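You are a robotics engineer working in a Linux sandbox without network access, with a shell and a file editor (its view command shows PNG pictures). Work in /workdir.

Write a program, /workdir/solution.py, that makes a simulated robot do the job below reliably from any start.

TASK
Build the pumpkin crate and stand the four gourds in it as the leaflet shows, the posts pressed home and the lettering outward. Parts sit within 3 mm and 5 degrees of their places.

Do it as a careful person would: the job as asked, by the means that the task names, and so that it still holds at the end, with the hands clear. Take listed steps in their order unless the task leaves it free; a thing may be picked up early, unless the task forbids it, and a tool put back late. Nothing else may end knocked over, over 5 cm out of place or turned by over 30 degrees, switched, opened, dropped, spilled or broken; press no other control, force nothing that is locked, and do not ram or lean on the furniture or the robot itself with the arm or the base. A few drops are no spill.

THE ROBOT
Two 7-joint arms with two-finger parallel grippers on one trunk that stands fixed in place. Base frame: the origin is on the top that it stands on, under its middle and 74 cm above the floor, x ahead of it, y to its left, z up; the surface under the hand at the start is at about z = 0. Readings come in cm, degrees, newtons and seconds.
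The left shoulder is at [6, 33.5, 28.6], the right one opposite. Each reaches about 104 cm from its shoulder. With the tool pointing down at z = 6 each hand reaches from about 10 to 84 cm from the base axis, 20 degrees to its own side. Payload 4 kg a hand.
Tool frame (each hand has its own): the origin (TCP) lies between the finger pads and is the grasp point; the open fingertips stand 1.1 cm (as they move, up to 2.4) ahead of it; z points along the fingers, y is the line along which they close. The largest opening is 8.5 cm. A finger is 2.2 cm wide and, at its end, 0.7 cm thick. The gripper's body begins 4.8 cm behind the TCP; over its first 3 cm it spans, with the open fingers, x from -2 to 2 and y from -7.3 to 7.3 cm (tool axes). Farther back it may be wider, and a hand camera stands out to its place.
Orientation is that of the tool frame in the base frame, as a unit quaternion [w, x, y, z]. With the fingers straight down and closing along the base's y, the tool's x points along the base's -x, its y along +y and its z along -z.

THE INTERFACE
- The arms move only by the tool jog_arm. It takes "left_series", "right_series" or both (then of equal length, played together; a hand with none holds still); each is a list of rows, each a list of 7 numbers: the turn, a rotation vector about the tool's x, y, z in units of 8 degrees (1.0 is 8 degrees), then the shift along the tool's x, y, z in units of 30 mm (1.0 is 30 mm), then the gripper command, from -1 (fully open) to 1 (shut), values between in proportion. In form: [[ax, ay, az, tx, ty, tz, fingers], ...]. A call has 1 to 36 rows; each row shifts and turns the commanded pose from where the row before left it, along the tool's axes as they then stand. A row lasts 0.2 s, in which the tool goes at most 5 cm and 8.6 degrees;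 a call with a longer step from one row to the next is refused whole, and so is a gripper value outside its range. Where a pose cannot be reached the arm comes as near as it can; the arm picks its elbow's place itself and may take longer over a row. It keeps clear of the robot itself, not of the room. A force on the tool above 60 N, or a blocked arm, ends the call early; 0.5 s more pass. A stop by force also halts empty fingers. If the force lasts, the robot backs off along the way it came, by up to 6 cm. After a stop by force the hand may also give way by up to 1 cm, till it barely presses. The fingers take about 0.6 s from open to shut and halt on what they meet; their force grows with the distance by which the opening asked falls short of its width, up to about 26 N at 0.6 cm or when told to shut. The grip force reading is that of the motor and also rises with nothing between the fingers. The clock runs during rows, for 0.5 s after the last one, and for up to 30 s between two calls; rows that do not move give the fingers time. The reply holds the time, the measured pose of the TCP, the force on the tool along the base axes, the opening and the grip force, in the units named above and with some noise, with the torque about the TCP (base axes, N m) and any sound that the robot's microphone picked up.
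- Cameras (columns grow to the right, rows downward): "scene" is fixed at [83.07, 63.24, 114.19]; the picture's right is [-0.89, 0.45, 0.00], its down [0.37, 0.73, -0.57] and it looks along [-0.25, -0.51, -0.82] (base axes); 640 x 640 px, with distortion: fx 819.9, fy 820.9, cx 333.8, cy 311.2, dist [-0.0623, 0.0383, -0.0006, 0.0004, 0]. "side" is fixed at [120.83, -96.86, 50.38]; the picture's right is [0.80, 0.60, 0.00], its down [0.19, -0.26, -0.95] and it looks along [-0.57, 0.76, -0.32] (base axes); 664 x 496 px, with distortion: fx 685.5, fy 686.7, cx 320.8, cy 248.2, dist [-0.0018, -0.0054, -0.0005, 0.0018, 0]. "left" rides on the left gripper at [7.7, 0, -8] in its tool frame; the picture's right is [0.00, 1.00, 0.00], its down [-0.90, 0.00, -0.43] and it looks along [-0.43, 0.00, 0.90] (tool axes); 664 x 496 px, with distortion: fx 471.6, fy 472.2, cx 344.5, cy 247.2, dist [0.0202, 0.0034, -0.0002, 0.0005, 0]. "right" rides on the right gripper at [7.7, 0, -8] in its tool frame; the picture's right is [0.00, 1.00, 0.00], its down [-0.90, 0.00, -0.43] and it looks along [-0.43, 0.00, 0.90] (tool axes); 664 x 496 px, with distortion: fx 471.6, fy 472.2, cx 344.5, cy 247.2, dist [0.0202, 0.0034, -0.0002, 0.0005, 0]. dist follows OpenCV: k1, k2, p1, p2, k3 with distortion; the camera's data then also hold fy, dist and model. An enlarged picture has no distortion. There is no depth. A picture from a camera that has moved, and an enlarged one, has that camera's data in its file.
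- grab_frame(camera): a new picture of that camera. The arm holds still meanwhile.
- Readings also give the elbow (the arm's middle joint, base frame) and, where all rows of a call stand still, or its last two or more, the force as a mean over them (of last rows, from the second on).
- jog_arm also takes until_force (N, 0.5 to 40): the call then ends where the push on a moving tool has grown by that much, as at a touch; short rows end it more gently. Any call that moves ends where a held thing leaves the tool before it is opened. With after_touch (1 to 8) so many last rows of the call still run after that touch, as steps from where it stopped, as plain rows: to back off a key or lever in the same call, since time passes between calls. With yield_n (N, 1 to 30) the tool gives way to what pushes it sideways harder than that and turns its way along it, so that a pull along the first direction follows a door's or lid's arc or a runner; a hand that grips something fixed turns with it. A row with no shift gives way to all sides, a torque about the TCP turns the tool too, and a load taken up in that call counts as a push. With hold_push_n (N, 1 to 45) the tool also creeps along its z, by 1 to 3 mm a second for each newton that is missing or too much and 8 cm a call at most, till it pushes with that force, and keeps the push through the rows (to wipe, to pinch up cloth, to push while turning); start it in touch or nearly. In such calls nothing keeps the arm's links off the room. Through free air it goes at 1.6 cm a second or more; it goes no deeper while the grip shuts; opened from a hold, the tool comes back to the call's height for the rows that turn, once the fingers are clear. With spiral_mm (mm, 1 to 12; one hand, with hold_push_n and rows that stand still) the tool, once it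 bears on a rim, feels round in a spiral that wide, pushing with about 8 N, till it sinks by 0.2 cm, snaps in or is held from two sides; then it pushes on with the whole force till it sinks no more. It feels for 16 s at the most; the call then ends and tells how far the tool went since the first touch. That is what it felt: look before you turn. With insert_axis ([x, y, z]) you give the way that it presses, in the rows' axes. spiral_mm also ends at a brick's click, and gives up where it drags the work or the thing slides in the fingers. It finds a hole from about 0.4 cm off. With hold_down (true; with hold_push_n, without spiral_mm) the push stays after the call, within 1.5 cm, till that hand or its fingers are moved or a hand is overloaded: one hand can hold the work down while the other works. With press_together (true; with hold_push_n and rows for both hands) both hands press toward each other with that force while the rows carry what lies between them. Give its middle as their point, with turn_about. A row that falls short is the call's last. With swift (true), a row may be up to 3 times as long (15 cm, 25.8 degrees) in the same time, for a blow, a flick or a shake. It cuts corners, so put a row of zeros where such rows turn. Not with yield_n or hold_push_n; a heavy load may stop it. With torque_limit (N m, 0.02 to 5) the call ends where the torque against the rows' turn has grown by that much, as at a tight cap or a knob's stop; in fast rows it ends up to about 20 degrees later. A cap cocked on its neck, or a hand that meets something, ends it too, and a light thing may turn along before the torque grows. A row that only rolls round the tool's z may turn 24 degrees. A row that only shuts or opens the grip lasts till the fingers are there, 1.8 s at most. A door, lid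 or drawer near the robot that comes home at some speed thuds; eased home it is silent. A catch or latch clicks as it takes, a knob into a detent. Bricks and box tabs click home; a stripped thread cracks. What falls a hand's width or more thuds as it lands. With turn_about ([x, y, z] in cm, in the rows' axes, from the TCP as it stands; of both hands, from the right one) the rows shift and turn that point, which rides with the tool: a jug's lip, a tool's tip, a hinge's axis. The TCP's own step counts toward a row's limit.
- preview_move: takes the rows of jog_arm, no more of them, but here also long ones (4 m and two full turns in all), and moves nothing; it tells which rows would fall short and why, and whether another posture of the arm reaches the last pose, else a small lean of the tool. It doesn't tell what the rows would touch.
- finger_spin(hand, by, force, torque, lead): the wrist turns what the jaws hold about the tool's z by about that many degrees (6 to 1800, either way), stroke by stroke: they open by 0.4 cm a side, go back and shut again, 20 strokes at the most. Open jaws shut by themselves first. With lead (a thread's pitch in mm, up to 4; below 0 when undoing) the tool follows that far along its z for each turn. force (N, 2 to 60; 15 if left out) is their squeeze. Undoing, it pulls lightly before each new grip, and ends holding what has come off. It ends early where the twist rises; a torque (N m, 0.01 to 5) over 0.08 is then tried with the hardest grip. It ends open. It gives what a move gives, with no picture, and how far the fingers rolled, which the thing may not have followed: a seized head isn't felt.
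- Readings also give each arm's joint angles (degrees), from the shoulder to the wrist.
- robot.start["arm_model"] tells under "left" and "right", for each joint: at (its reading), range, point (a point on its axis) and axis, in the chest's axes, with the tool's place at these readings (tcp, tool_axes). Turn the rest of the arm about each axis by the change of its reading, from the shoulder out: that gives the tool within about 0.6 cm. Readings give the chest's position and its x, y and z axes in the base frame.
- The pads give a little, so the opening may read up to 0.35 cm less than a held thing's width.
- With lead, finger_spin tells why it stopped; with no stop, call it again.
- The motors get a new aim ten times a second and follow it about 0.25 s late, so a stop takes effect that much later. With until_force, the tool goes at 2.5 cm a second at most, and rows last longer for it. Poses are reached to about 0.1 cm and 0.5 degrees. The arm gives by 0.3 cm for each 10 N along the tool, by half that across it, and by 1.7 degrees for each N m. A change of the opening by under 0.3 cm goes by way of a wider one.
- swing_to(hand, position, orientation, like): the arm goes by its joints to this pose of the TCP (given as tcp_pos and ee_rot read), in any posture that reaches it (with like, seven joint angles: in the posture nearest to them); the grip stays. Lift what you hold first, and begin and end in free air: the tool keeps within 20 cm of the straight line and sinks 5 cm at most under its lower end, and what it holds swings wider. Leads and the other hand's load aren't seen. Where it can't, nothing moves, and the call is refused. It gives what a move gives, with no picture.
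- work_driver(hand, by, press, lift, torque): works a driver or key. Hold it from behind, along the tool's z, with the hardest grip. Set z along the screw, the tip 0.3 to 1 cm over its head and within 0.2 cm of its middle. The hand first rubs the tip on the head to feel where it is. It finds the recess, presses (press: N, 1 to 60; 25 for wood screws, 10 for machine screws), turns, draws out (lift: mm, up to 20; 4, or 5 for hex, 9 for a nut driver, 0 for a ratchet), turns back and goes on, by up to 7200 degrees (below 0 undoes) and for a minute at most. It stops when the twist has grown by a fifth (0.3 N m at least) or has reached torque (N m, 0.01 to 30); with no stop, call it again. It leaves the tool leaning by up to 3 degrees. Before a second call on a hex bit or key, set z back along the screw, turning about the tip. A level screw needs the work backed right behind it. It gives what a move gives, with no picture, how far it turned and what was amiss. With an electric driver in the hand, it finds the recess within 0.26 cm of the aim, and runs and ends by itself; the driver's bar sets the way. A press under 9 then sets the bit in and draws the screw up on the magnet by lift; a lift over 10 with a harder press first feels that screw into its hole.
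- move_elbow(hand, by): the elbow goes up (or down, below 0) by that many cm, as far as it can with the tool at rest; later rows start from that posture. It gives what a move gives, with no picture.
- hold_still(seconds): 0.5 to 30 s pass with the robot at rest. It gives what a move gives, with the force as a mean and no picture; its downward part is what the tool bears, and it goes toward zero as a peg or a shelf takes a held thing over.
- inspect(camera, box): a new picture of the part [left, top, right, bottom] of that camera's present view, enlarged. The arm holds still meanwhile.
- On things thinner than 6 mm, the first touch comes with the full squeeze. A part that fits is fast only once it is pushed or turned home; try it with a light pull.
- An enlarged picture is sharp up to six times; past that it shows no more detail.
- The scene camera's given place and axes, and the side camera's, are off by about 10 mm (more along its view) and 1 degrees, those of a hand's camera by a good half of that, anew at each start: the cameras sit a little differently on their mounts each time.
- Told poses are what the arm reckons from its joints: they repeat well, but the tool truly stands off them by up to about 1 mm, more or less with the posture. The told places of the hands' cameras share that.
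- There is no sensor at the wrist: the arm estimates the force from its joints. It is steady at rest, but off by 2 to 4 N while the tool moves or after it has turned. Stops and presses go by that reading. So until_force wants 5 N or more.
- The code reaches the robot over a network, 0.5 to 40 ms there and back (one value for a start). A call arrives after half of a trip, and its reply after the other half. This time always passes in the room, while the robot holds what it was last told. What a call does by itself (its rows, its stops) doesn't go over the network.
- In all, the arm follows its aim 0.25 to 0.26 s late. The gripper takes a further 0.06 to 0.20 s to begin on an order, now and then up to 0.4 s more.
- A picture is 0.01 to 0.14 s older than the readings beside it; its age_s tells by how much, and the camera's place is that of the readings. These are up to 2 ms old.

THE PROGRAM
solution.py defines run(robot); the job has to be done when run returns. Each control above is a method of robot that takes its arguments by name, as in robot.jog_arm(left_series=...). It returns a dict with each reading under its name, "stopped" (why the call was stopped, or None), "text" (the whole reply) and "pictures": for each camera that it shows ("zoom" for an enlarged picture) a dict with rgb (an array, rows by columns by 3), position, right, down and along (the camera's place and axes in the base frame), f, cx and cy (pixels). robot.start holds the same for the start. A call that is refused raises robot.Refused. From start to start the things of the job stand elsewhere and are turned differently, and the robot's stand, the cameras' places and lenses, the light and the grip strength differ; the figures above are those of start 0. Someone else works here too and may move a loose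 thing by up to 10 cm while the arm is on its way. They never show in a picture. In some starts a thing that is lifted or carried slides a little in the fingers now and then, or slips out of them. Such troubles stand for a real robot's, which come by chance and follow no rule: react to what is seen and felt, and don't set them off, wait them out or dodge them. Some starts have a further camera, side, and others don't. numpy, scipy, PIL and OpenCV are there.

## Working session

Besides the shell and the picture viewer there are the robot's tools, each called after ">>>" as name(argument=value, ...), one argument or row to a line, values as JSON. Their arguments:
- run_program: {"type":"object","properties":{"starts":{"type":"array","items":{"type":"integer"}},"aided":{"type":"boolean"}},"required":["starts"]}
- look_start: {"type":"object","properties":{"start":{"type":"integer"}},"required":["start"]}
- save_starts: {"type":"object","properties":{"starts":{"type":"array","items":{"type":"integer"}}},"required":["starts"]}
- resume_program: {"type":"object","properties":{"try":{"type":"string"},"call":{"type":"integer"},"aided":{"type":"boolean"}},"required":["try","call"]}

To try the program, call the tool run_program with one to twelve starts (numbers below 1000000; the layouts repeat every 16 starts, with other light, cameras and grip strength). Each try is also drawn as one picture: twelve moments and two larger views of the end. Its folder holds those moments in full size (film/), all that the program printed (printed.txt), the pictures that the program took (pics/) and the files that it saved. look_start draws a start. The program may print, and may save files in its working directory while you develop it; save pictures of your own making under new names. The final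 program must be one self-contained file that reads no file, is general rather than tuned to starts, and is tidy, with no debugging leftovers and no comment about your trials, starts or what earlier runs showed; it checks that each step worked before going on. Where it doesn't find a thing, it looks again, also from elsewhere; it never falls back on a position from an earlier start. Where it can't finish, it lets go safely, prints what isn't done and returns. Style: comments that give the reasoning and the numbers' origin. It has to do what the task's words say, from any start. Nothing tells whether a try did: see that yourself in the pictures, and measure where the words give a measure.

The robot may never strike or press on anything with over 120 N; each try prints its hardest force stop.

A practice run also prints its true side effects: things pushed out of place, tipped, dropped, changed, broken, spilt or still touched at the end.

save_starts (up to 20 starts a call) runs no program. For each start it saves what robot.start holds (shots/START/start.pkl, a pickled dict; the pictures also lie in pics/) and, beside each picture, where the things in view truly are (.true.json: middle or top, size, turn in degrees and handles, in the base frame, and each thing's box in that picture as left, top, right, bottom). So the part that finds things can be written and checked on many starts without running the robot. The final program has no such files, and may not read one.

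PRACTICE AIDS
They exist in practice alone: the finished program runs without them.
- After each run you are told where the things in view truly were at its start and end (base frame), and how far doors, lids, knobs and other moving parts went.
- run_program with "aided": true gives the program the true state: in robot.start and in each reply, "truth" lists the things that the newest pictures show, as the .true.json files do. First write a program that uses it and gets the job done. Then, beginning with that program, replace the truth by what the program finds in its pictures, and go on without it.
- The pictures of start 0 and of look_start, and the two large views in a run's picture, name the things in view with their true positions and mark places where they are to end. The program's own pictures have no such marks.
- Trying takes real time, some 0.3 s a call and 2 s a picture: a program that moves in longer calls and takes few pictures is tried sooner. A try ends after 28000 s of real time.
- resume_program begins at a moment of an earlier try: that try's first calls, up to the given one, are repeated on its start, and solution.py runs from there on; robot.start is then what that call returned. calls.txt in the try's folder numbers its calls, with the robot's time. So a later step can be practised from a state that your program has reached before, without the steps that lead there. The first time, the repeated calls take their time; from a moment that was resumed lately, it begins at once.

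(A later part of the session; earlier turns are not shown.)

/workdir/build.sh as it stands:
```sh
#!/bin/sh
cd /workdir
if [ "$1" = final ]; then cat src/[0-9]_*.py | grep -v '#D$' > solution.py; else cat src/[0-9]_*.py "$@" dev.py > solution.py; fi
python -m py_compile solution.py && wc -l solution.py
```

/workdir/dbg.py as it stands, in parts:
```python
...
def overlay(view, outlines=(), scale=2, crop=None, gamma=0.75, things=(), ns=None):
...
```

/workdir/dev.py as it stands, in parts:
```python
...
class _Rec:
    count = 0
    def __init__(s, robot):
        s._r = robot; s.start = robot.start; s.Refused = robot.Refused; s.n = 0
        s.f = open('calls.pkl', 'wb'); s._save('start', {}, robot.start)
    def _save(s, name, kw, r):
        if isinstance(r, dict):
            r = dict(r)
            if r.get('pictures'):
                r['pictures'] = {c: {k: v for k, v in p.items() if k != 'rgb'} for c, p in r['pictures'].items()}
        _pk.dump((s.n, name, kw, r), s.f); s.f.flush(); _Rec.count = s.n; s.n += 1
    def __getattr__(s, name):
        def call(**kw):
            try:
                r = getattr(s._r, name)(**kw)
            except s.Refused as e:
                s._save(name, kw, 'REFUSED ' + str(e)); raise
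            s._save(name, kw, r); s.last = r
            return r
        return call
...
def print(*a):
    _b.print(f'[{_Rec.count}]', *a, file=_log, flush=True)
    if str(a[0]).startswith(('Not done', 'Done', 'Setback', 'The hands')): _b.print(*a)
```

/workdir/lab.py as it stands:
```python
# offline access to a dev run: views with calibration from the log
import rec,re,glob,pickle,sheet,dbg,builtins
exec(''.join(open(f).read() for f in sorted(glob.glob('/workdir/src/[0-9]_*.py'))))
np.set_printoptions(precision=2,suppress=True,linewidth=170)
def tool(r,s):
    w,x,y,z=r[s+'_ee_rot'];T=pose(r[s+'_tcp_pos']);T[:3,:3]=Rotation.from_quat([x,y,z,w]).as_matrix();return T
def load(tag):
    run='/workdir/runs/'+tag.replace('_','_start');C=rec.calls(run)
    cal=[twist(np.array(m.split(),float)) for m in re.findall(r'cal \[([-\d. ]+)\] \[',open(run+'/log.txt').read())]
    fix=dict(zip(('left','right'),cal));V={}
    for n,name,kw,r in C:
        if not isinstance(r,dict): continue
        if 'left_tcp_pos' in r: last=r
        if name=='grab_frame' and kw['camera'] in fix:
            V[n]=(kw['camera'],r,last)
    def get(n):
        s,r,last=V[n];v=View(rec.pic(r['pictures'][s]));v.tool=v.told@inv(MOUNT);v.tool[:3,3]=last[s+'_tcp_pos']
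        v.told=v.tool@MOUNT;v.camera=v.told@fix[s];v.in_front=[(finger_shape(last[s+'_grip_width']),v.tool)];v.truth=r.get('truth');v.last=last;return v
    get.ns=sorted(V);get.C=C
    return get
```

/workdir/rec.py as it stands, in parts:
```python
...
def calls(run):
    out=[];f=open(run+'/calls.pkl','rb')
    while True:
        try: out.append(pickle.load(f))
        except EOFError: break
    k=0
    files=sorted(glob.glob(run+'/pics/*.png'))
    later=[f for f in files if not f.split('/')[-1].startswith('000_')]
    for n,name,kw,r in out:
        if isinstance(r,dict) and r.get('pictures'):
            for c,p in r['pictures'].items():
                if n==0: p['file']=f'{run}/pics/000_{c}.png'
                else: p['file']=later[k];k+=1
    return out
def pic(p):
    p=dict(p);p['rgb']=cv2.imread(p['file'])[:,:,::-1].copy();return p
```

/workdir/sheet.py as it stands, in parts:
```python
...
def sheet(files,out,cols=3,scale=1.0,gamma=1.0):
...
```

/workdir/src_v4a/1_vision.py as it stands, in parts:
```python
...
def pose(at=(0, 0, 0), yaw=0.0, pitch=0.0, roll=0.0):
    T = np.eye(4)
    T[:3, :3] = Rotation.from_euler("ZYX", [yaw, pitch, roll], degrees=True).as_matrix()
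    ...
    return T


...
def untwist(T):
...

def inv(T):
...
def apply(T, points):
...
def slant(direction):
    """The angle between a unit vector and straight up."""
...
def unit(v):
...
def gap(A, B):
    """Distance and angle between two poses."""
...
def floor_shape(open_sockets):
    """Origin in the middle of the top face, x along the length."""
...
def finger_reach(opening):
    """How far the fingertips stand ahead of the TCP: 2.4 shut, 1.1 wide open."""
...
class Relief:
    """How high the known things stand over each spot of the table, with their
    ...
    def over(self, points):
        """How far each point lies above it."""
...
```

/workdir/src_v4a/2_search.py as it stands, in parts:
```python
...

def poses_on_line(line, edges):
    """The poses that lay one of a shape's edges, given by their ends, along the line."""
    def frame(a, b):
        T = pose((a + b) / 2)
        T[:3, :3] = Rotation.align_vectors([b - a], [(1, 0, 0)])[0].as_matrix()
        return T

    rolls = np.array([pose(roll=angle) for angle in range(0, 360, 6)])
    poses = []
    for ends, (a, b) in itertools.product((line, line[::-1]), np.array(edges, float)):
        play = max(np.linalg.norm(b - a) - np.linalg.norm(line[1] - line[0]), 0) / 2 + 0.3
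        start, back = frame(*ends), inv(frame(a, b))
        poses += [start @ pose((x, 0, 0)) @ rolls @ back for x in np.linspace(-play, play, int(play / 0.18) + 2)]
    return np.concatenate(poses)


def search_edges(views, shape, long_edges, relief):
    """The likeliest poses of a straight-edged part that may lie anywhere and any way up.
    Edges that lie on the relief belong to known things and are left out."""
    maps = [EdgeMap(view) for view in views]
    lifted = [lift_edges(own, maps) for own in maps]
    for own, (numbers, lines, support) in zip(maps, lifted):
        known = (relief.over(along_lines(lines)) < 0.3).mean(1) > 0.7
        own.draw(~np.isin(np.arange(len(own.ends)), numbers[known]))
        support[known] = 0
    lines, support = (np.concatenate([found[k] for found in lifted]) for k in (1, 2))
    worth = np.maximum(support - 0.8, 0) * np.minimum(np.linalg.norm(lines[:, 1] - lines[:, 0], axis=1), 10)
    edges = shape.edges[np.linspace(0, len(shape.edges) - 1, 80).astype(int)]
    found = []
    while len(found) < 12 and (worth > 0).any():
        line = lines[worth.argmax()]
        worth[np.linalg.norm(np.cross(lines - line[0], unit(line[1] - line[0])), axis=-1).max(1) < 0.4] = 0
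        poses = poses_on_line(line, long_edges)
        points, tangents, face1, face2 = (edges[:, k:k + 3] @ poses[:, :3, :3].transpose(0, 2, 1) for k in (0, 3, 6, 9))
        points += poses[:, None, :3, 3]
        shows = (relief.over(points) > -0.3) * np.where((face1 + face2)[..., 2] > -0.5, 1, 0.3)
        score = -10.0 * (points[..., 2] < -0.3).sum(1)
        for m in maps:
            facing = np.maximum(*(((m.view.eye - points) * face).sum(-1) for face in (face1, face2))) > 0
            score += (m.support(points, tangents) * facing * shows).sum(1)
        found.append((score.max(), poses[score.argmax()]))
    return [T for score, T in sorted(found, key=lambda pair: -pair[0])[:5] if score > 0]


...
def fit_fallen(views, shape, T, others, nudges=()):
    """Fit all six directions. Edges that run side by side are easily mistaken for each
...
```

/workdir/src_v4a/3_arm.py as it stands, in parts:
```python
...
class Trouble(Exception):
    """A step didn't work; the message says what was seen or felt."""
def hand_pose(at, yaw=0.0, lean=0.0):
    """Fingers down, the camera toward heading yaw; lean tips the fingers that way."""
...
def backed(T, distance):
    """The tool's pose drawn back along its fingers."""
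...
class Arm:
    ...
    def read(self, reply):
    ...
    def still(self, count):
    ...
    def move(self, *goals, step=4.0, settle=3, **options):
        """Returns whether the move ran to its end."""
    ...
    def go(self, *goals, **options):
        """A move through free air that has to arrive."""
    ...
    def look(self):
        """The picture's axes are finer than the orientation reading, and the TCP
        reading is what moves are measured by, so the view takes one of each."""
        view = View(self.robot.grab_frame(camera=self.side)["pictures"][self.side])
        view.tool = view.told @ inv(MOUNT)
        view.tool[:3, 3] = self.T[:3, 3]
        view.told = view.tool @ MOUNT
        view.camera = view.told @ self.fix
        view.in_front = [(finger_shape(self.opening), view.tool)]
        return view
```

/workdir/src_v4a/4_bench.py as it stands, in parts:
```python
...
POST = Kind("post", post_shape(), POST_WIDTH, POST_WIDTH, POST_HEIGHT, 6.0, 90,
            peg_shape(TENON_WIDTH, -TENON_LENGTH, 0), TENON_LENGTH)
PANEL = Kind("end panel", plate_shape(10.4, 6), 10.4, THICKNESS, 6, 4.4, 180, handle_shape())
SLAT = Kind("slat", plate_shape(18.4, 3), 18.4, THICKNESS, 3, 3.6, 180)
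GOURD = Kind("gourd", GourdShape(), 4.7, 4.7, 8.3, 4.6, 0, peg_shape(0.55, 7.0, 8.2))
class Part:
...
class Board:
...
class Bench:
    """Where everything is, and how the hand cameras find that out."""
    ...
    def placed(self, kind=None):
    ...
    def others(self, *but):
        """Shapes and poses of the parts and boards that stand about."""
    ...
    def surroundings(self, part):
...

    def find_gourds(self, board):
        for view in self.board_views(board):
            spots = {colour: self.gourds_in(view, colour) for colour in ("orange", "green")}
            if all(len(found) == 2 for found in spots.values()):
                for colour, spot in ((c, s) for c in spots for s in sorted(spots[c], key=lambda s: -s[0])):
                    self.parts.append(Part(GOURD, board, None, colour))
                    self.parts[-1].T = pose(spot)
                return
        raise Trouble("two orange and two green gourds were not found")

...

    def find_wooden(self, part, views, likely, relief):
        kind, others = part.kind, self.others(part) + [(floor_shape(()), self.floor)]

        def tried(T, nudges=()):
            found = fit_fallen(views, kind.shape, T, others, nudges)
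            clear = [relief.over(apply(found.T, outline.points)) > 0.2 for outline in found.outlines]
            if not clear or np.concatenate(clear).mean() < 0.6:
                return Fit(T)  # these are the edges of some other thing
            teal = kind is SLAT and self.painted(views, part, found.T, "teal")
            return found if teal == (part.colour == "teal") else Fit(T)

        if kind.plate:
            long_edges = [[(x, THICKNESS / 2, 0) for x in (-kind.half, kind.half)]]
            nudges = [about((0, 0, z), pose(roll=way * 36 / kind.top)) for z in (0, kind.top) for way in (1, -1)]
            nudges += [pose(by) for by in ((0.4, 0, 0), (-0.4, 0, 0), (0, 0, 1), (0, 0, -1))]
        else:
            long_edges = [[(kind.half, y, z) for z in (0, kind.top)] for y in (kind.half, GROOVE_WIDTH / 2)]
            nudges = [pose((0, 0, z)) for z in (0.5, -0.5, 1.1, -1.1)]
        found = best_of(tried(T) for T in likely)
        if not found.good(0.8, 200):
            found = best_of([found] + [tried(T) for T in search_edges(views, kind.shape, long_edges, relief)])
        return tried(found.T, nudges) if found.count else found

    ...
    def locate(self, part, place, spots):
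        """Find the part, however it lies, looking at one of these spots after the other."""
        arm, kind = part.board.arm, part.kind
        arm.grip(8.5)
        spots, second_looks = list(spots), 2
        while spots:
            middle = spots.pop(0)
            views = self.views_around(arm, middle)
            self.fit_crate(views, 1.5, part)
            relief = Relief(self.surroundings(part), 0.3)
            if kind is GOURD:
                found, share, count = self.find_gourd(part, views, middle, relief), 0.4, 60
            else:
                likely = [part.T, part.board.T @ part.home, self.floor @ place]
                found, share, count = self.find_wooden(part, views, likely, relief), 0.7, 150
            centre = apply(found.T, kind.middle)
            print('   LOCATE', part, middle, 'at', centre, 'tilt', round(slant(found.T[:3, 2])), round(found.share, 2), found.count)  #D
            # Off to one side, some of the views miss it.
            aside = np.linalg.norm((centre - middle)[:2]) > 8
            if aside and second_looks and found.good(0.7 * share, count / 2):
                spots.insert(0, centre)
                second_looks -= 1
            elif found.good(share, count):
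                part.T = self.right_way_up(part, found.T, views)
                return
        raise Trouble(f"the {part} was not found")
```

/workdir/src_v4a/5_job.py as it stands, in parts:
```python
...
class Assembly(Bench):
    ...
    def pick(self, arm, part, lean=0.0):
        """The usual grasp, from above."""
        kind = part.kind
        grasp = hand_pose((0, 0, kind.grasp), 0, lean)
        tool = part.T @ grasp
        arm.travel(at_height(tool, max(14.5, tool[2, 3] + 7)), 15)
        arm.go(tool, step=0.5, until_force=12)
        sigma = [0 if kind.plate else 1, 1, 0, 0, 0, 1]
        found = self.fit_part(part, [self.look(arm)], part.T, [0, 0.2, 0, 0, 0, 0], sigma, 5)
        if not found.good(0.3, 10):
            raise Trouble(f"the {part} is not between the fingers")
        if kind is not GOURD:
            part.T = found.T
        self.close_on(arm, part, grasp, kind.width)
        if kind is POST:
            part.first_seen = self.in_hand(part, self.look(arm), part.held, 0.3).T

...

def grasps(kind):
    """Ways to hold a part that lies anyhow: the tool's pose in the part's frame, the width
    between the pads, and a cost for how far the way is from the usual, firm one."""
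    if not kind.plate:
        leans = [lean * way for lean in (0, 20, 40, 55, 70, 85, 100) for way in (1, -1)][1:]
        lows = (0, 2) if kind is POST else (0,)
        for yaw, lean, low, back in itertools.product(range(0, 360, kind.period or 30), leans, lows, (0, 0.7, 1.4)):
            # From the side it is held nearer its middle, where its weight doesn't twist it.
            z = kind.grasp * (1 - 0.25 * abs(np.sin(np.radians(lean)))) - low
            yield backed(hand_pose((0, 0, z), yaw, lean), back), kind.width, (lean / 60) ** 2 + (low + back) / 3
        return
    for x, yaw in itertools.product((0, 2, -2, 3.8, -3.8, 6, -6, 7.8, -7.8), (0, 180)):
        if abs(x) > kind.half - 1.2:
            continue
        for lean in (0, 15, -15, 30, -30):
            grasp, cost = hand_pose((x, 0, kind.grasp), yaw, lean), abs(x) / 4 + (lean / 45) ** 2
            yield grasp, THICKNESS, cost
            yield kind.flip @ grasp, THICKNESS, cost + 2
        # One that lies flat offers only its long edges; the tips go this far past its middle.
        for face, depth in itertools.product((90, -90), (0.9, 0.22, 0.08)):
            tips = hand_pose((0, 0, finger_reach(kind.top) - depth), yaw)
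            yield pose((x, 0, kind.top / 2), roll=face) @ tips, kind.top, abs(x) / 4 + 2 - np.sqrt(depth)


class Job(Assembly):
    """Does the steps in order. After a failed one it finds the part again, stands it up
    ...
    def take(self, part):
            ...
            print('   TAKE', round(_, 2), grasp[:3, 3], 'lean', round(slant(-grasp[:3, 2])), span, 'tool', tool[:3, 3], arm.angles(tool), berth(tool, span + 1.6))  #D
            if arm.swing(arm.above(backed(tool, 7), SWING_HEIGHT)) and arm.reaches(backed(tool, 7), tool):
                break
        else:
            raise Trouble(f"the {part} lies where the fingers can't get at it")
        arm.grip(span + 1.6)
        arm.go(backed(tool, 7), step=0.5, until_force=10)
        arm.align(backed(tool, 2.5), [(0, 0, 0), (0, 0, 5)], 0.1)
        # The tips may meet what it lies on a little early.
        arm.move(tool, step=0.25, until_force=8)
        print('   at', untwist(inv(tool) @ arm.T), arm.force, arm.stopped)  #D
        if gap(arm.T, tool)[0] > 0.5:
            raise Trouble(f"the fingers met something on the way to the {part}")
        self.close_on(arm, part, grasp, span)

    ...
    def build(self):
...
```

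View /workdir/v/t.png

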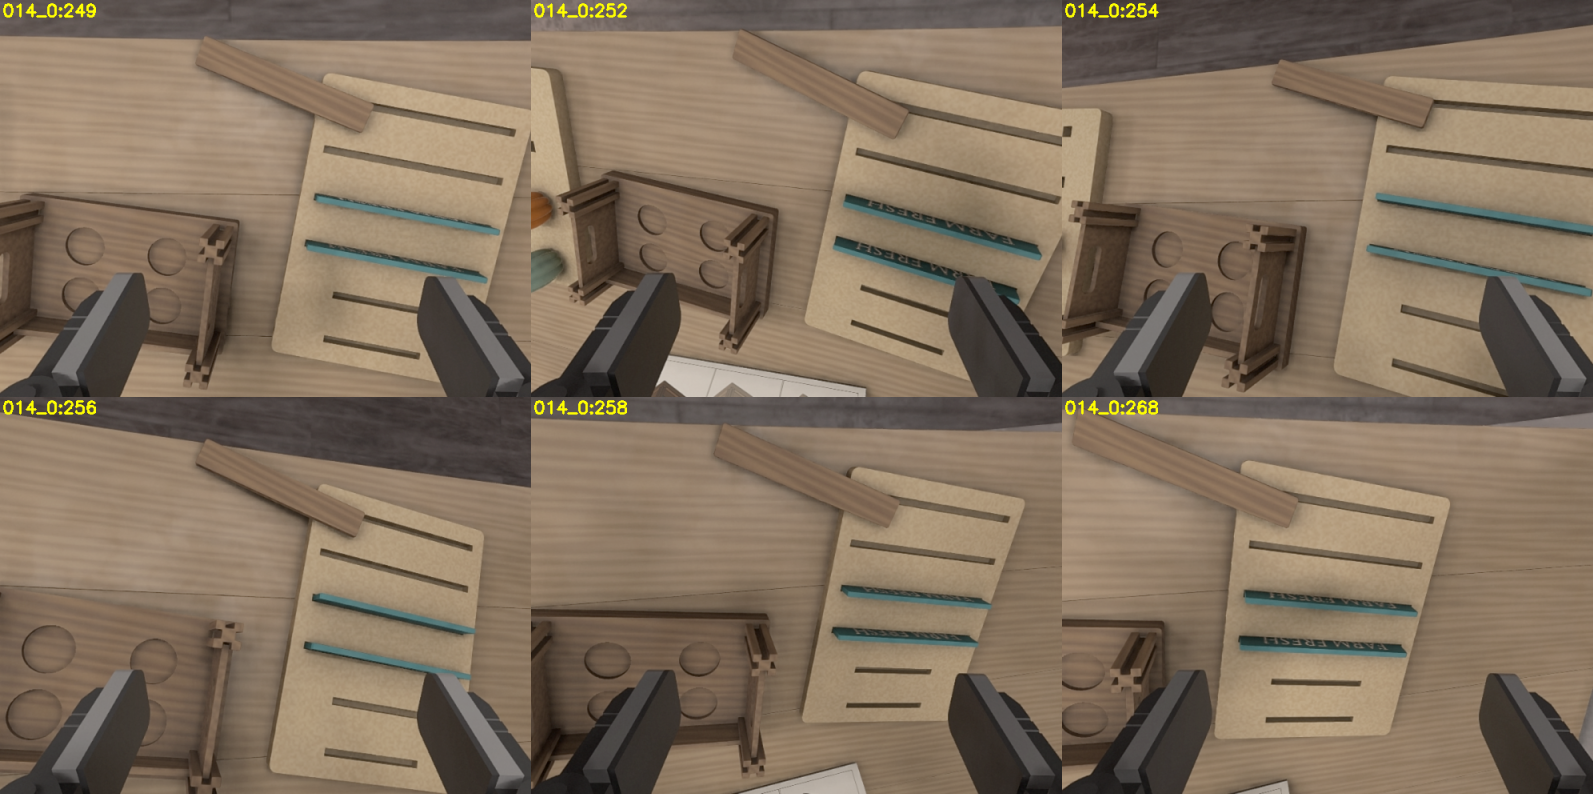

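```bash
cd /workdir && cat rec.py && nproc && free -g | head -2 && cat > replay.py <<'E'
# replay.py tag srcdir : run that source against the recorded replies; dump each search's inputs to cases/
import sys,glob,pickle,os,types,builtins,rec,numpy as np
tag,src=sys.argv[1:3]
run='/workdir/runs/'+tag.replace('_','_start');C=rec.calls(run)
M=types.ModuleType('sol');sys.modules['sol']=M
exec(''.join(open(f).read() for f in sorted(glob.glob(f'/workdir/{src}/[0-9]_*.py'))),M.__dict__)
M.print=lambda *a:None
class Stop(BaseException):pass
class Fake:
    class Refused(Exception):pass
    def __init__(s): s.start=C[0][3]; s.n=1
    def __getattr__(s,name):
        def call(**kw):
            if s.n>=len(C): raise Stop
            n,nm,k,r=C[s.n]
            if nm!=name: print('diverged at',n,nm,name); raise Stop
            s.n+=1
            if isinstance(r,str): raise s.Refused(r)
            r=dict(r)
            if name=='grab_frame': r['pictures']={c:rec.pic(p) for c,p in r['pictures'].items()}
            s.last=r; return r
        return call
F=Fake();os.makedirs('cases',exist_ok=True)
for fn in ('find_wooden','find_gourd'):
    def mk(fn,orig):
        def hook(self,part,views,x,relief):
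            found=orig(self,part,views,x,relief)
            pickle.dump(dict(tag=tag,fn=fn,ns=[c[0] for c in C[:F.n] if c[1]=='grab_frame'][-5:],cams=[v.camera for v in views],floor=self.floor,boards=[b.T for b in self.boards],
              parts=[(p.kind.name,p.colour,p.T,p.place,p.letters) for p in self.parts],k=self.parts.index(part),x=x,found=(found.T,found.share,found.count)),open(f'cases/{tag}_{F.n-1}.pkl','wb'))
            print(F.n-1,part,found.T[:3,3].round(2),round(found.share,2),found.count,flush=True);return found
        return hook
    setattr(M.Bench,fn,mk(fn,getattr(M.Bench,fn)))
try: M.run(F)
except Stop: pass
E
(time python replay.py 014_0 src_v4a) > /tmp/r0.txt 2>&1 &
(time python replay.py 014_3 src_v4a) > /tmp/r3.txt 2>&1; wait; cat /tmp/r0.txt /tmp/r3.txt; cat t11.py
```

```text
import pickle,glob,cv2,json,numpy as np
def calls(run):
    out=[];f=open(run+'/calls.pkl','rb')
    while True:
        try: out.append(pickle.load(f))
        except EOFError: break
    k=0
    files=sorted(glob.glob(run+'/pics/*.png'))
    later=[f for f in files if not f.split('/')[-1].startswith('000_')]
    for n,name,kw,r in out:
        if isinstance(r,dict) and r.get('pictures'):
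            for c,p in r['pictures'].items():
                if n==0: p['file']=f'{run}/pics/000_{c}.png'
                else: p['file']=later[k];k+=1
    return out
def pic(p):
    p=dict(p);p['rgb']=cv2.imread(p['file'])[:,:,::-1].copy();return p
2
               total        used        free      shared  buff/cache   available
Mem:               3           0           3           0           0           3
258 slat [ 66.22 -16.37   1.36] 0.55 655
268 slat [ 65.86 -16.45   1.4 ] 0.78 494
279 slat [ 66.23 -16.34   1.38] 0.53 637
290 slat [40.18  0.54  3.36] 0.63 446
302 slat [ 58.17 -30.18  -0.31] 0.0 0
322 slat [ 66.21 -16.37   1.35] 0.55 657
333 slat [ 66.14 -16.37   1.32] 0.52 571
344 slat [54.58 -1.47  4.19] 0.4 355
355 slat [ 58.74 -30.06  -1.93] 0.64 177
366 slat [ 65.9  -16.31   1.38] 0.8 506
376 slat [ 66.21 -16.41   1.34] 0.56 668
396 slat [ 68.72 -17.41   1.37] 0.84 518
452 slat [ 60.94 -30.55   1.5 ] 0.9 647

real	8m25.089s
user	7m7.270s
sys	1m34.459s
294 teal slat [ 57.24 -32.24   1.76] 0.97 568
327 teal slat [ 56.97 -17.33  27.83] 0.0 0
337 teal slat [ 58.58 -18.79   0.43] 0.96 646
348 teal slat [ 59.13 -15.8    0.2 ] 0.99 575
379 teal slat [ 59.16 -16.2    0.2 ] 0.95 621
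438 teal slat [ 55.46 -31.52   1.5 ] 0.93 677

real	3m54.864s
user	3m15.727s
sys	0m31.674s
from lab import *
import time,sys
K={k.name:k for k in (POST,PANEL,SLAT,GOURD)}
MARK={'post':peg_shape(1.2,-1.2,0),'gourd':peg_shape(.55,7,8.2),'end panel':handle_shape()}
def cases(tags):
    for tag in tags:
        g=load(tag)
        for f in sorted(glob.glob(f'runs/{tag.replace("_","_start")}/drop*.pkl')):
            d=pickle.load(open(f,'rb'));ns=[n for n in g.ns if n<=d['n']][-d.get('views',4):]
            yield tag,d,ns,g
def things(d):
    return [(K[n].shape,T) for n,c,T,p in d['parts']]+[(board_shape(19,1.8),d['boards'][0]),(board_shape(21.5,1.5),d['boards'][1]),(floor_shape(SOCKETS),d['floor'])]
LEAF=Shape()
for z in range(3,28,3): LEAF.box((5,-28,0),(33-.55*z,28,z))
if __name__=='__main__':
  ims=[]
  for tag,d,ns,g in cases(sys.argv[1].split(',')):
    kind=K[d['kind']]
    if len(sys.argv)>2 and kind.name not in sys.argv[2]: continue
    vs=[g(n) for n in ns];oth=things(d);t0=time.time();rel=Relief(oth+[(LEAF,np.eye(4))],.3)
    L=kind.shape.boxes[0][1][0] if kind is not GOURD else 0
    if kind is GOURD:
        Ts=search_gourd(vs,d['colour'],d['before'][:3,3],oth,rel);t1=time.time();sv=[v.silhouette(d['colour'],1) for v in vs]
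        fs=[fit(sv,kind.shape,T,[.8,.8,.8,0,0,0],[2,2,2,25,25,0],oth) for T in Ts+[d['home']]]
        fs=[best_of(fs)];fs=[refine(sv,kind.shape,fs[0].T,[2,2,2,25,25,0],oth)]
    else:
        edges=[[(1.1,1.1,0),(1.1,1.1,6.8)],[(1.1,.35,0),(1.1,.35,6.8)]] if kind is POST else [[(-L,.3,0),(L,.3,0)]]
        Ts=search_edges(vs,kind.shape,edges,rel);t1=time.time()
        fs=[fit_fallen(vs,kind.shape,T,oth) for T in Ts+[d['home']]]
        fs=[f if f.outlines and np.mean(rel.over(apply(f.T,np.vstack([o.points for o in f.outlines])))>.2)>.6 else Fit(f.T) for f in fs]
        k0=fs.index(best_of(fs))
        if kind is POST: N=[pose((0,0,z)) for z in (.5,-.5,1.1,-1.1)]
        else: N=[about((0,0,z),pose(roll=a*3/kind.top)) for z in (0,kind.top) for a in (12,-12)]+[pose((x,0,0)) for x in (.4,-.4)]
        fs[k0]=fit_fallen(vs,kind.shape,fs[k0].T,oth,N)
    f=best_of(fs);k=fs.index(f)
    flip=about((0,0,3.4 if kind in(POST,GOURD) else kind.top/2),pose(roll=180));sc=[]
    Tv=[f.T,f.T@flip]
    if kind.name in MARK:
        for T in Tv:
            m=refine(vs,MARK[kind.name],T,[.2,.2,.1,1,1,1] if kind is GOURD else [.02,.02,.02,.1,.1,.1],oth+[(kind.shape,T)]*(kind is not PANEL));sc.append((m.count,round(m.share,2)))
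        T=Tv[int(np.argmax([c-.4*c/max(s,.01) for c,s in sc]))]
    else: T=max(Tv,key=lambda T:T[2,2])
    c=apply(T,(0,0,(kind.top-kind.below)/2))
    tr=min((t for v in vs for t in v.truth if kind.name in t['name']),key=lambda t:np.linalg.norm(t['centre']-c))
    print(tag,ns[-1],d['kind'],d['colour'],'rank',k,len(fs),round(f.share,2),f.count,c,c-tr['centre'],'tilt',round(slant(T[:3,2])),tr['tilt'],[(a,float(b)) for a,b in sc],round(t1-t0,1),round(time.time()-t1,1))
    if f.outlines:
        o=max(f.outlines,key=lambda o:o.count);im=dbg.overlay(o.view,[o],1.3,40);s=260/max(im.shape[:2]);ims.append(cv2.resize(im,None,fx=s,fy=s))
  sheet.sheet(ims,'v/t.png',5,1)
```

```bash
cd /workdir && cat > case.py <<'E'
# offline search cases dumped by replay.py / dev hook
from lab import *
import time,sys,functools
builtins_print=print
K={k.name:k for k in (POST,PANEL,SLAT,GOURD)}
_load=functools.cache(load)
def case(f):
    d=pickle.load(open(f,'rb'));g=_load(d['tag']);vs=[g(n) for n in d['ns']]
    for v,c in zip(vs,d['cams']): v.camera=c
    b=Job.__new__(Job);b.floor=d['floor'];b.boards=Board(None,19,1.8),Board(None,21.5,1.5)
    for bo,T in zip(b.boards,d['boards']): bo.T=T
    b.parts=[]
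    for n,c,T,pl,le in d['parts']:
        p=Part(K[n],b.boards[K[n].plate],None,c);p.T,p.place,p.letters=T,pl,le;b.parts.append(p)
    return d,b,b.parts[d['k']],vs
E
cat > t13.py <<'E'
from case import *
for f in sys.argv[1:]:
    d,b,part,vs=case(f);kind=part.kind;rel=Relief(b.surroundings(part),.3);oth=b.others(part)+[(floor_shape(()),b.floor)]
    t=time.time();Ts=search_edges(vs,kind.shape,[[(x,.3,0) for x in (-kind.half,kind.half)]],rel);print(f,round(time.time()-t,1))
    for T in Ts:
        r=fit_fallen(vs,kind.shape,T,oth)
        print('  ',apply(T,kind.middle),round(slant(T[:3,2])),'->',apply(r.T,kind.middle),round(slant(r.T[:3,2])),round(r.share,2),r.count)
    T=pose((67.3,-16.85,1.38))@np.linalg.inv(pose(kind.middle))
    T=pickle.load(open('cases/014_0_396.pkl','rb'))['found'][0];r=fit_fallen(vs,kind.shape,T,oth);print('  true',apply(r.T,kind.middle),round(slant(r.T[:3,2])),round(r.share,2),r.count)
    ims=[dbg.overlay(o.view,[o],2.2,30) for o in r.outlines]
    r2=fit_fallen(vs,kind.shape,d['found'][0],oth);ims+=[dbg.overlay(o.view,[o],2.2,30) for o in r2.outlines]
sheet.sheet(ims,'v/t.png',3,1)
E
python t13.py cases/014_0_279.pkl cases/014_0_258.pkl
```

```text
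cases/014_0_279.pkl 13.1
   [ 67.   -16.74   2.56] 35 -> [ 67.08 -16.57   2.58] 37 0.53 629
   [ 67.54 -16.84   2.87] 32 -> [ 67.64 -16.74   2.86] 32 0.46 526
   [ 67.22 -16.49   2.79] 35 -> [ 67.22 -16.56   2.73] 35 0.42 493
   [ 67.25 -17.11   3.19] 27 -> [ 67.36 -16.98   3.11] 26 0.35 261
   [ 58.42 -30.1    0.98] 108 -> [ 58.47 -30.     0.79] 106 1.0 191
  true [ 67.33 -16.85   1.39] 90 0.81 496
cases/014_0_258.pkl 14.8
   [ 67.09 -16.59   2.49] 35 -> [ 67.1  -16.57   2.55] 37 0.55 655
   [ 67.48 -16.5    2.69] 43 -> [ 67.42 -16.66   2.67] 44 0.43 512
   [ 67.3  -16.39   2.75] 34 -> [ 67.22 -16.56   2.76] 35 0.42 492
   [53.24 -3.07  0.6 ] 80 -> [53.37 -3.02  1.62] 53 0.38 323
   [ 67.12 -16.99   3.04] 13 -> [ 67.08 -17.09   3.24] 15 0.35 248
  true [ 67.33 -16.86   1.38] 90 0.8 490
```

View /workdir/v/t.png

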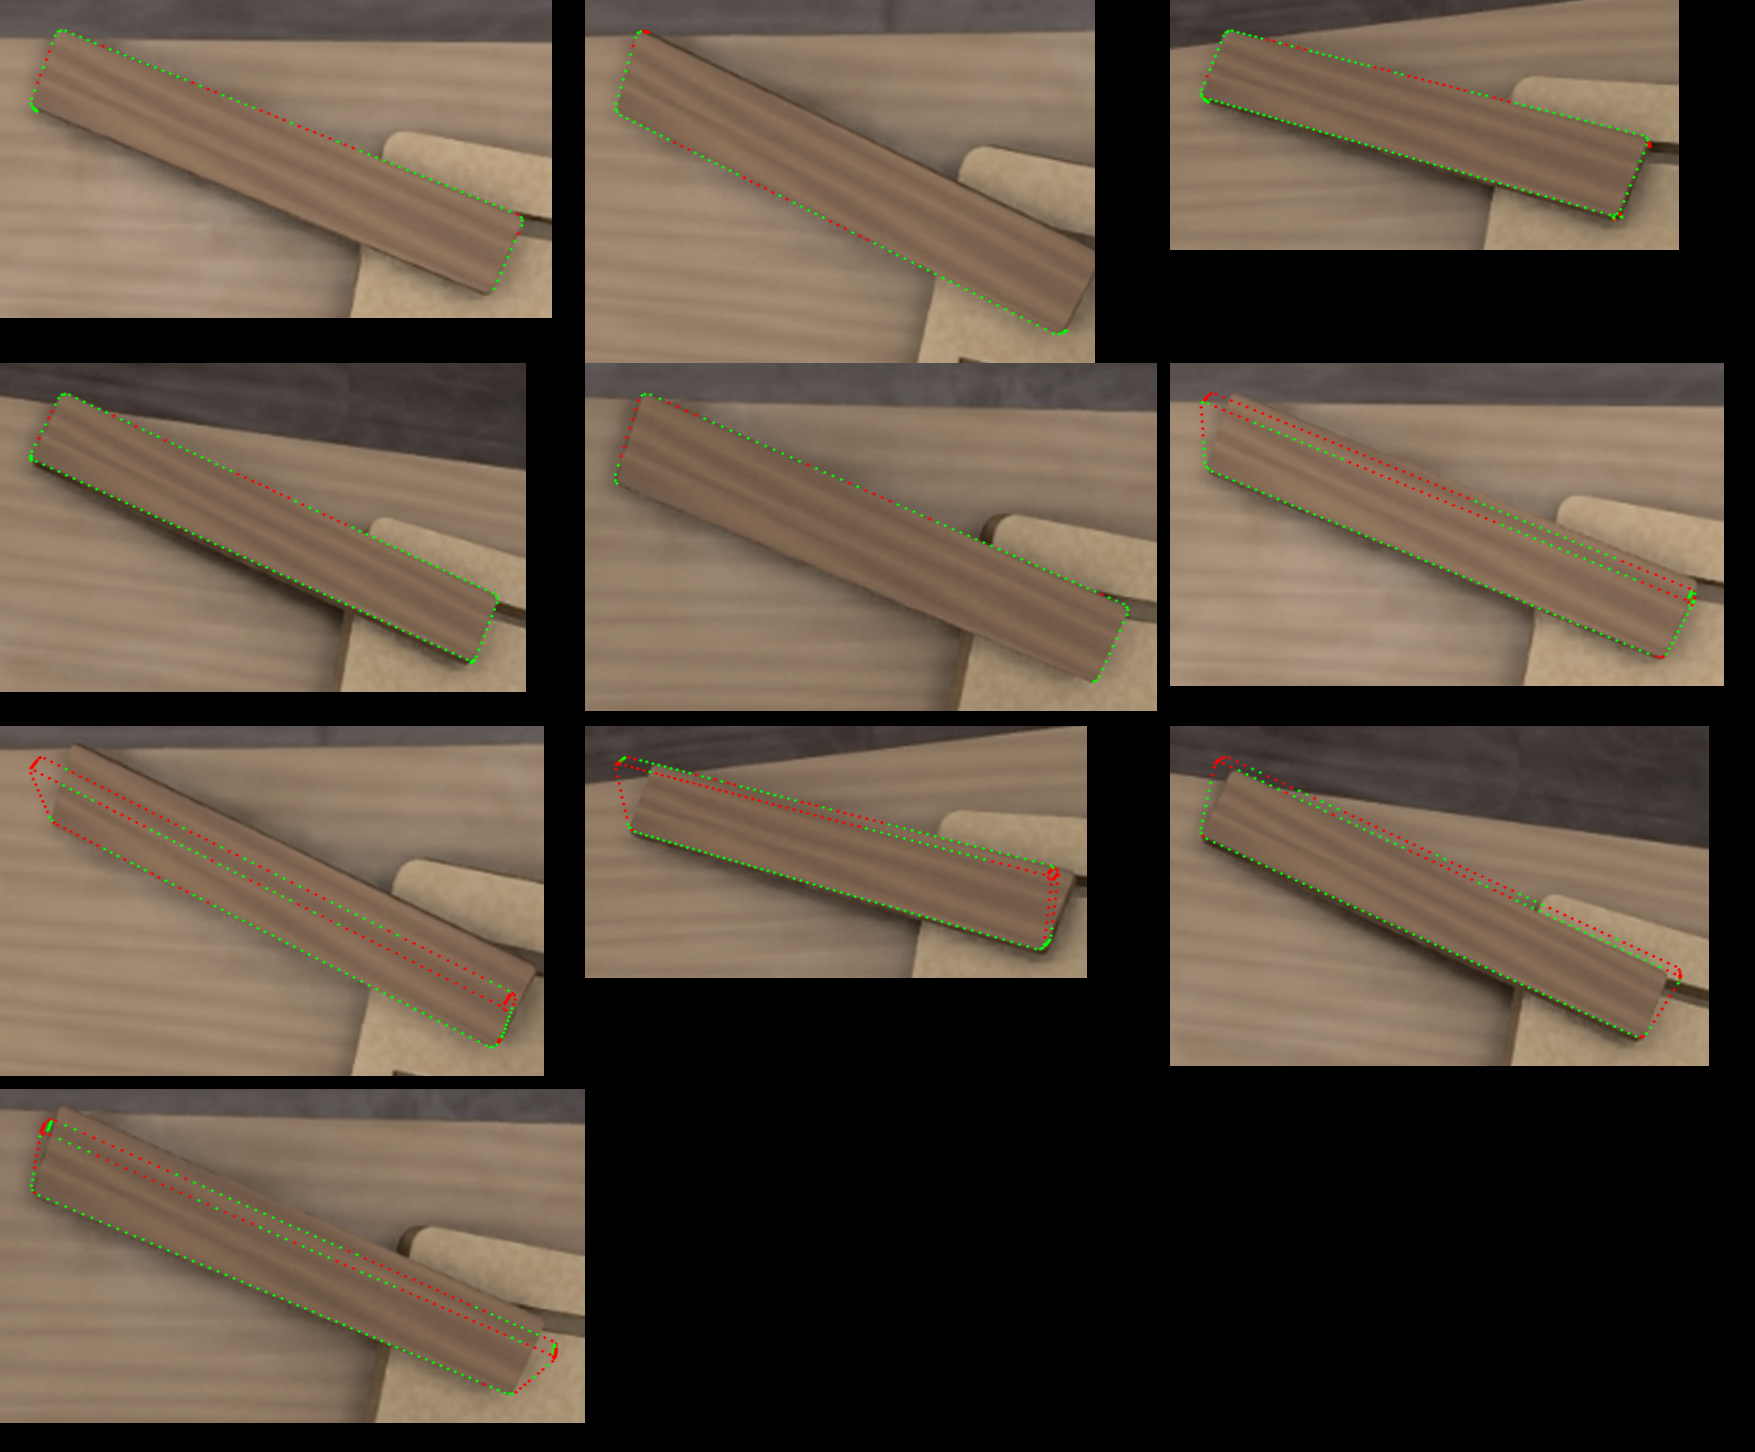

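```bash
cd /workdir && grep 'real time' runs/014_start*/log.txt && python - <<'E'
import re
def sub(f,a,b):
    s=open(f).read(); assert s.count(a)==1,(f,a,s.count(a)); open(f,'w').write(s.replace(a,b))
f='src/2_search.py'
sub(f,'''def poses_on_line(line, edges):
    """The poses that lay one of a shape's edges, given by their ends, along the line."""
    def frame(a, b):
        T = pose((a + b) / 2)
        T[:3, :3] = Rotation.align_vectors([b - a], [(1, 0, 0)])[0].as_matrix()
        return T

    rolls = np.array([pose(roll=angle) for angle in range(0, 360, 6)])
''','''def poses_on_line(line, edges, step):
    """The poses that lay one of a shape's edges, given by their ends, along the line,
    rolled about it from level in steps of so many degrees."""
    def frame(a, b):
        x, y, _ = b - a
        return pose((a + b) / 2, np.degrees(np.arctan2(y, x)), slant(unit(b - a)) - 90)

    rolls = np.array([pose(roll=angle) for angle in range(0, 360, step)])
''')
sub(f,'''    found = []
    while len(found) < 12 and (worth > 0).any():
        line = lines[worth.argmax()]
        worth[np.linalg.norm(np.cross(lines - line[0], unit(line[1] - line[0])), axis=-1).max(1) < 0.4] = 0
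        poses = poses_on_line(line, long_edges)
        points, tangents, face1, face2 = (edges[:, k:k + 3] @ poses[:, :3, :3].transpose(0, 2, 1) for k in (0, 3, 6, 9))
''','''    chosen = []
    while len(chosen) < 12 and (worth > 0).any():
        line = lines[worth.argmax()]
        worth[np.linalg.norm(np.cross(lines - line[0], unit(line[1] - line[0])), axis=-1).max(1) < 0.4] = 0
        chosen.append(line)

    def likeliest(poses):
        turns = poses[:, :3, :3].transpose(0, 2, 1)
        points, tangents, face1, face2 = (edges[:, k:k + 3] @ turns for k in (0, 3, 6, 9))
''')
sub(f,'''        found.append((score.max(), poses[score.argmax()]))
    return [T for score, T in sorted(found, key=lambda pair: -pair[0])[:5] if score > 0]
''','''        return score.max(), poses[score.argmax()]

    # Grain can pass for the further edges of a tilted part, so level poses get their own turn.
    starts = []
    for step in (6, 90):
        found = sorted((likeliest(poses_on_line(line, long_edges, step)) for line in chosen), key=lambda pair: -pair[0])
        starts += [T for score, T in found[:4] if score > 0]
    return starts
''')
f='src/4_bench.py'
sub(f,'''        spots, second_looks = list(spots), 2
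''','''        spots, second_looks = list(spots), 2
        likely = [] if kind is GOURD else [part.T, part.board.T @ part.home, self.floor @ place]
''')
sub(f,'''                likely = [part.T, part.board.T @ part.home, self.floor @ place]
                found, share''','''                found, share''')
sub(f,'''                spots.insert(0, centre)
''','''                spots.insert(0, centre)
                likely.append(found.T)
''')
f='src/5_job.py'
sub(f,'''        for face, depth in itertools.product((90, -90), (0.9, 0.22, 0.08)):
            tips = hand_pose((0, 0, finger_reach(kind.top) - depth), yaw)
            yield pose((x, 0, kind.top / 2), roll=face) @ tips, kind.top, abs(x) / 4 + 2 - np.sqrt(depth)
''','''        for face, depth in itertools.product((90, -90), (EDGE_DEPTH, 0.05)):
            tips = hand_pose((0, 0, finger_reach(kind.top) - depth), yaw)
            yield pose((x, 0, kind.top / 2), roll=face) @ tips, kind.top, abs(x) / 4 + 2 - depth
''')
sub(f,'''def grasps(kind):''','''EDGE_DEPTH = 0.9  # enough for the flat of the pads, behind their rounded tips


def levelled(tool):
    """The fit of a lying part is good to about 3 degrees, so a smaller slope from one
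    finger to the other is taken for none: both tips then reach what it lies on."""
    slope = 90 - slant(tool[:3, 1])
    return tool @ pose(roll=slope) if abs(slope) < 5 else tool


def grasps(kind):''')
sub(f,'''            tool = part.T @ grasp
            tilt = slant''','''            tool = levelled(part.T @ grasp)
            tilt = slant''')
sub(f,'''            tool = part.T @ grasp
            print('   TAKE''','''            tool = levelled(part.T @ grasp)
            print('   TAKE''')
sub(f,'''        # The tips may meet what it lies on a little early.
        arm.move(tool, step=0.25, until_force=8)
        print('   at', untwist(inv(tool) @ arm.T), arm.force, arm.stopped)  #D
        if gap(arm.T, tool)[0] > 0.5:
            raise Trouble(f"the fingers met something on the way to the {part}")
''','''        # By its edges, a plate is gripped as deep as what it lies on lets the tips go.
        deepest = tool
        if span == kind.top:
            deepest = backed(tool, abs(grasp[1, 3]) - finger_reach(span) + EDGE_DEPTH) if False else \\
                backed(tool, finger_reach(span) - abs(grasp[1, 3]) - EDGE_DEPTH)
        if not arm.move(deepest, step=0.15, until_force=6):
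            arm.move(backed(arm.aim, 0.1))  # they come forward as they close
        print('   at', untwist(inv(tool) @ arm.T), arm.force, arm.stopped)  #D
        if apply(inv(tool), arm.T[:3, 3])[2] < -0.5:
            raise Trouble(f"the fingers met something on the way to the {part}")
''')
sub(f,'''        deepest = tool
        if span == kind.top:
            deepest = backed(tool, abs(grasp[1, 3]) - finger_reach(span) + EDGE_DEPTH) if False else \\
                backed(tool, finger_reach(span) - abs(grasp[1, 3]) - EDGE_DEPTH)
        if not arm.move(deepest, step=0.15, until_force=6):
''','''        further = EDGE_DEPTH - finger_reach(span) + abs(grasp[1, 3]) if span == kind.top else 0
        if not arm.move(backed(tool, -further), step=0.15, until_force=6):
''')
E
cat > t14.py <<'E'
from case import *
print=lambda *a:None
T=hand_pose((50,0,5),30,10)@pose(roll=3);builtins.print(T[2,1],levelled(T)[2,1])
for f in sys.argv[1:]:
    d,b,part,vs=case(f);kind=part.kind;rel=Relief(b.surroundings(part),.3);t=time.time()
    r=getattr(b,d['fn'])(part,vs,d['x'],rel);o=d['found']
    builtins.print(f,part,apply(r.T,kind.middle),round(slant(r.T[:3,2])),round(r.share,2),r.count,'was',apply(o[0],kind.middle),round(slant(o[0][:3,2])),round(o[1],2),o[2],round(time.time()-t))
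E
python t14.py cases/014_0_{258,279,322,333,376,290}.pkl cases/014_3_{294,348}.pkl
```

```text
runs/014_start0/log.txt:[665] real time 2759
runs/014_start1/log.txt:[418] real time 1156
runs/014_start2/log.txt:[424] real time 1165
runs/014_start3/log.txt:[614] real time 2105
-0.051540855469358646 -0.0007840796243761211
cases/014_0_258.pkl slat [ 67.33 -16.86   1.38] 90 0.8 491 was [ 67.1  -16.56   2.56] 37 0.55 655 33
cases/014_0_279.pkl slat [ 67.33 -16.85   1.39] 90 0.82 501 was [ 67.1  -16.54   2.58] 37 0.53 637 35
cases/014_0_322.pkl slat [ 67.31 -16.85   1.43] 90 0.81 495 was [ 67.1  -16.57   2.55] 37 0.55 657 25
cases/014_0_333.pkl slat [ 67.32 -16.85   1.38] 90 0.82 503 was [ 67.29 -16.73   2.2 ] 54 0.52 571 27
cases/014_0_376.pkl slat [ 67.32 -16.87   1.39] 90 0.84 517 was [ 67.09 -16.6    2.53] 37 0.56 668 22
cases/014_0_290.pkl slat [41.37  0.5   2.44] 127 0.63 446 was [41.37  0.5   2.44] 127 0.63 446 19
cases/014_3_294.pkl teal slat [ 55.76 -31.98   1.79] 89 0.97 568 was [ 55.76 -31.98   1.79] 89 0.97 568 19
cases/014_3_348.pkl teal slat [ 58.88 -17.27   0.27] 88 0.99 575 was [ 58.88 -17.27   0.27] 88 0.99 575 17
```

```bash
cd /workdir && cat > drop.py <<'E'


# ---- dev only: drop parts on purpose, at a random moment while they are carried
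import random as _rnd
_drop = dict(plan={}, job=None)
_init = Bench.__init__
def _init_drop(self, robot):
    _init(self, robot); _drop['job'] = self
    _rnd.seed(repr(robot.start['left_tcp_pos']) + repr(robot.start['pictures']['scene']['position']))
    steps = [_rnd.choice(range(4)), _rnd.choice((4, 5)), _rnd.choice(range(6, 10)), _rnd.choice(range(10, 14))]
    _drop['plan'] = {k: _rnd.randrange(2, 38) for k in steps}; print('   plan', _drop['plan'])
Bench.__init__ = _init_drop
_play = Arm.play
def _play_drop(self, rows, goal, **options):
    job = _drop['job']; step = len(job.placed())
    if step in _drop['plan'] and any(p.hand is self for p in job.parts):
        for k, row in enumerate(rows):
            _drop['plan'][step] -= any(row[:6])
            if _drop['plan'][step] < 0:
                del _drop['plan'][step]
                wide = 1 - (self.opening + 1.0) / 4.25
                rows = [list(r) for r in rows[:k + 3]] + [[0.0] * 7] * 2
                rows = rows[:k] + [r[:6] + [wide] for r in rows[k:]]
                _play(self, rows, None, **options)
                _play(self, self.still(1), None)
                self.stopped, self.aim = 'dropped on purpose', self.T
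                print('   DROPPED', self.T[:3, 3])
                return False
    return _play(self, rows, goal, **options)
Arm.play = _play_drop
E
cat >> dev.py <<'E'
import os as _os
def _hook(fn, orig):
    def hook(self, part, views, x, relief):
        found = orig(self, part, views, x, relief)
        _pk.dump(dict(fn=fn, ns=_Rec.frames[-5:], cams=[v.camera for v in views], floor=self.floor, boards=[b.T for b in self.boards],
                      parts=[(p.kind.name, p.colour, p.T, p.place, p.letters) for p in self.parts], k=self.parts.index(part), x=x,
                      found=(found.T, found.share, found.count)), open(f'case{_Rec.count:03d}.pkl', 'wb'))
        truth = [t for t in self.left.robot.last.get('truth') or [] if part.kind.name in t['name']]
        if truth:
            c = apply(found.T, (0, 0, (part.kind.top - part.kind.below) / 2)); t = min(truth, key=lambda t: np.linalg.norm(t['centre'] - c))
            print('   TRUTH miss', c - t['centre'], 'tilt', t.get('tilt'))
        return found
    return hook
for _fn in ('find_wooden', 'find_gourd'): setattr(Bench, _fn, _hook(_fn, getattr(Bench, _fn)))
E
python - <<'E'
s=open('dev.py').read()
s=s.replace("    count = 0\n","    count = 0; frames = []\n").replace("s.f.flush(); _Rec.count = s.n;","s.f.flush(); _Rec.frames += [s.n] * (name == 'grab_frame'); _Rec.count = s.n;")
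open('dev.py','w').write(s)
s=open('case.py').read()
s=s.replace("d=pickle.load(open(f,'rb'));g=","d=pickle.load(open(f,'rb'));d.setdefault('tag',f.split('/')[-2].replace('_start','_'));g=")
open('case.py','w').write(s)
E
./build.sh drop.py
```

```text
2154 solution.py
```

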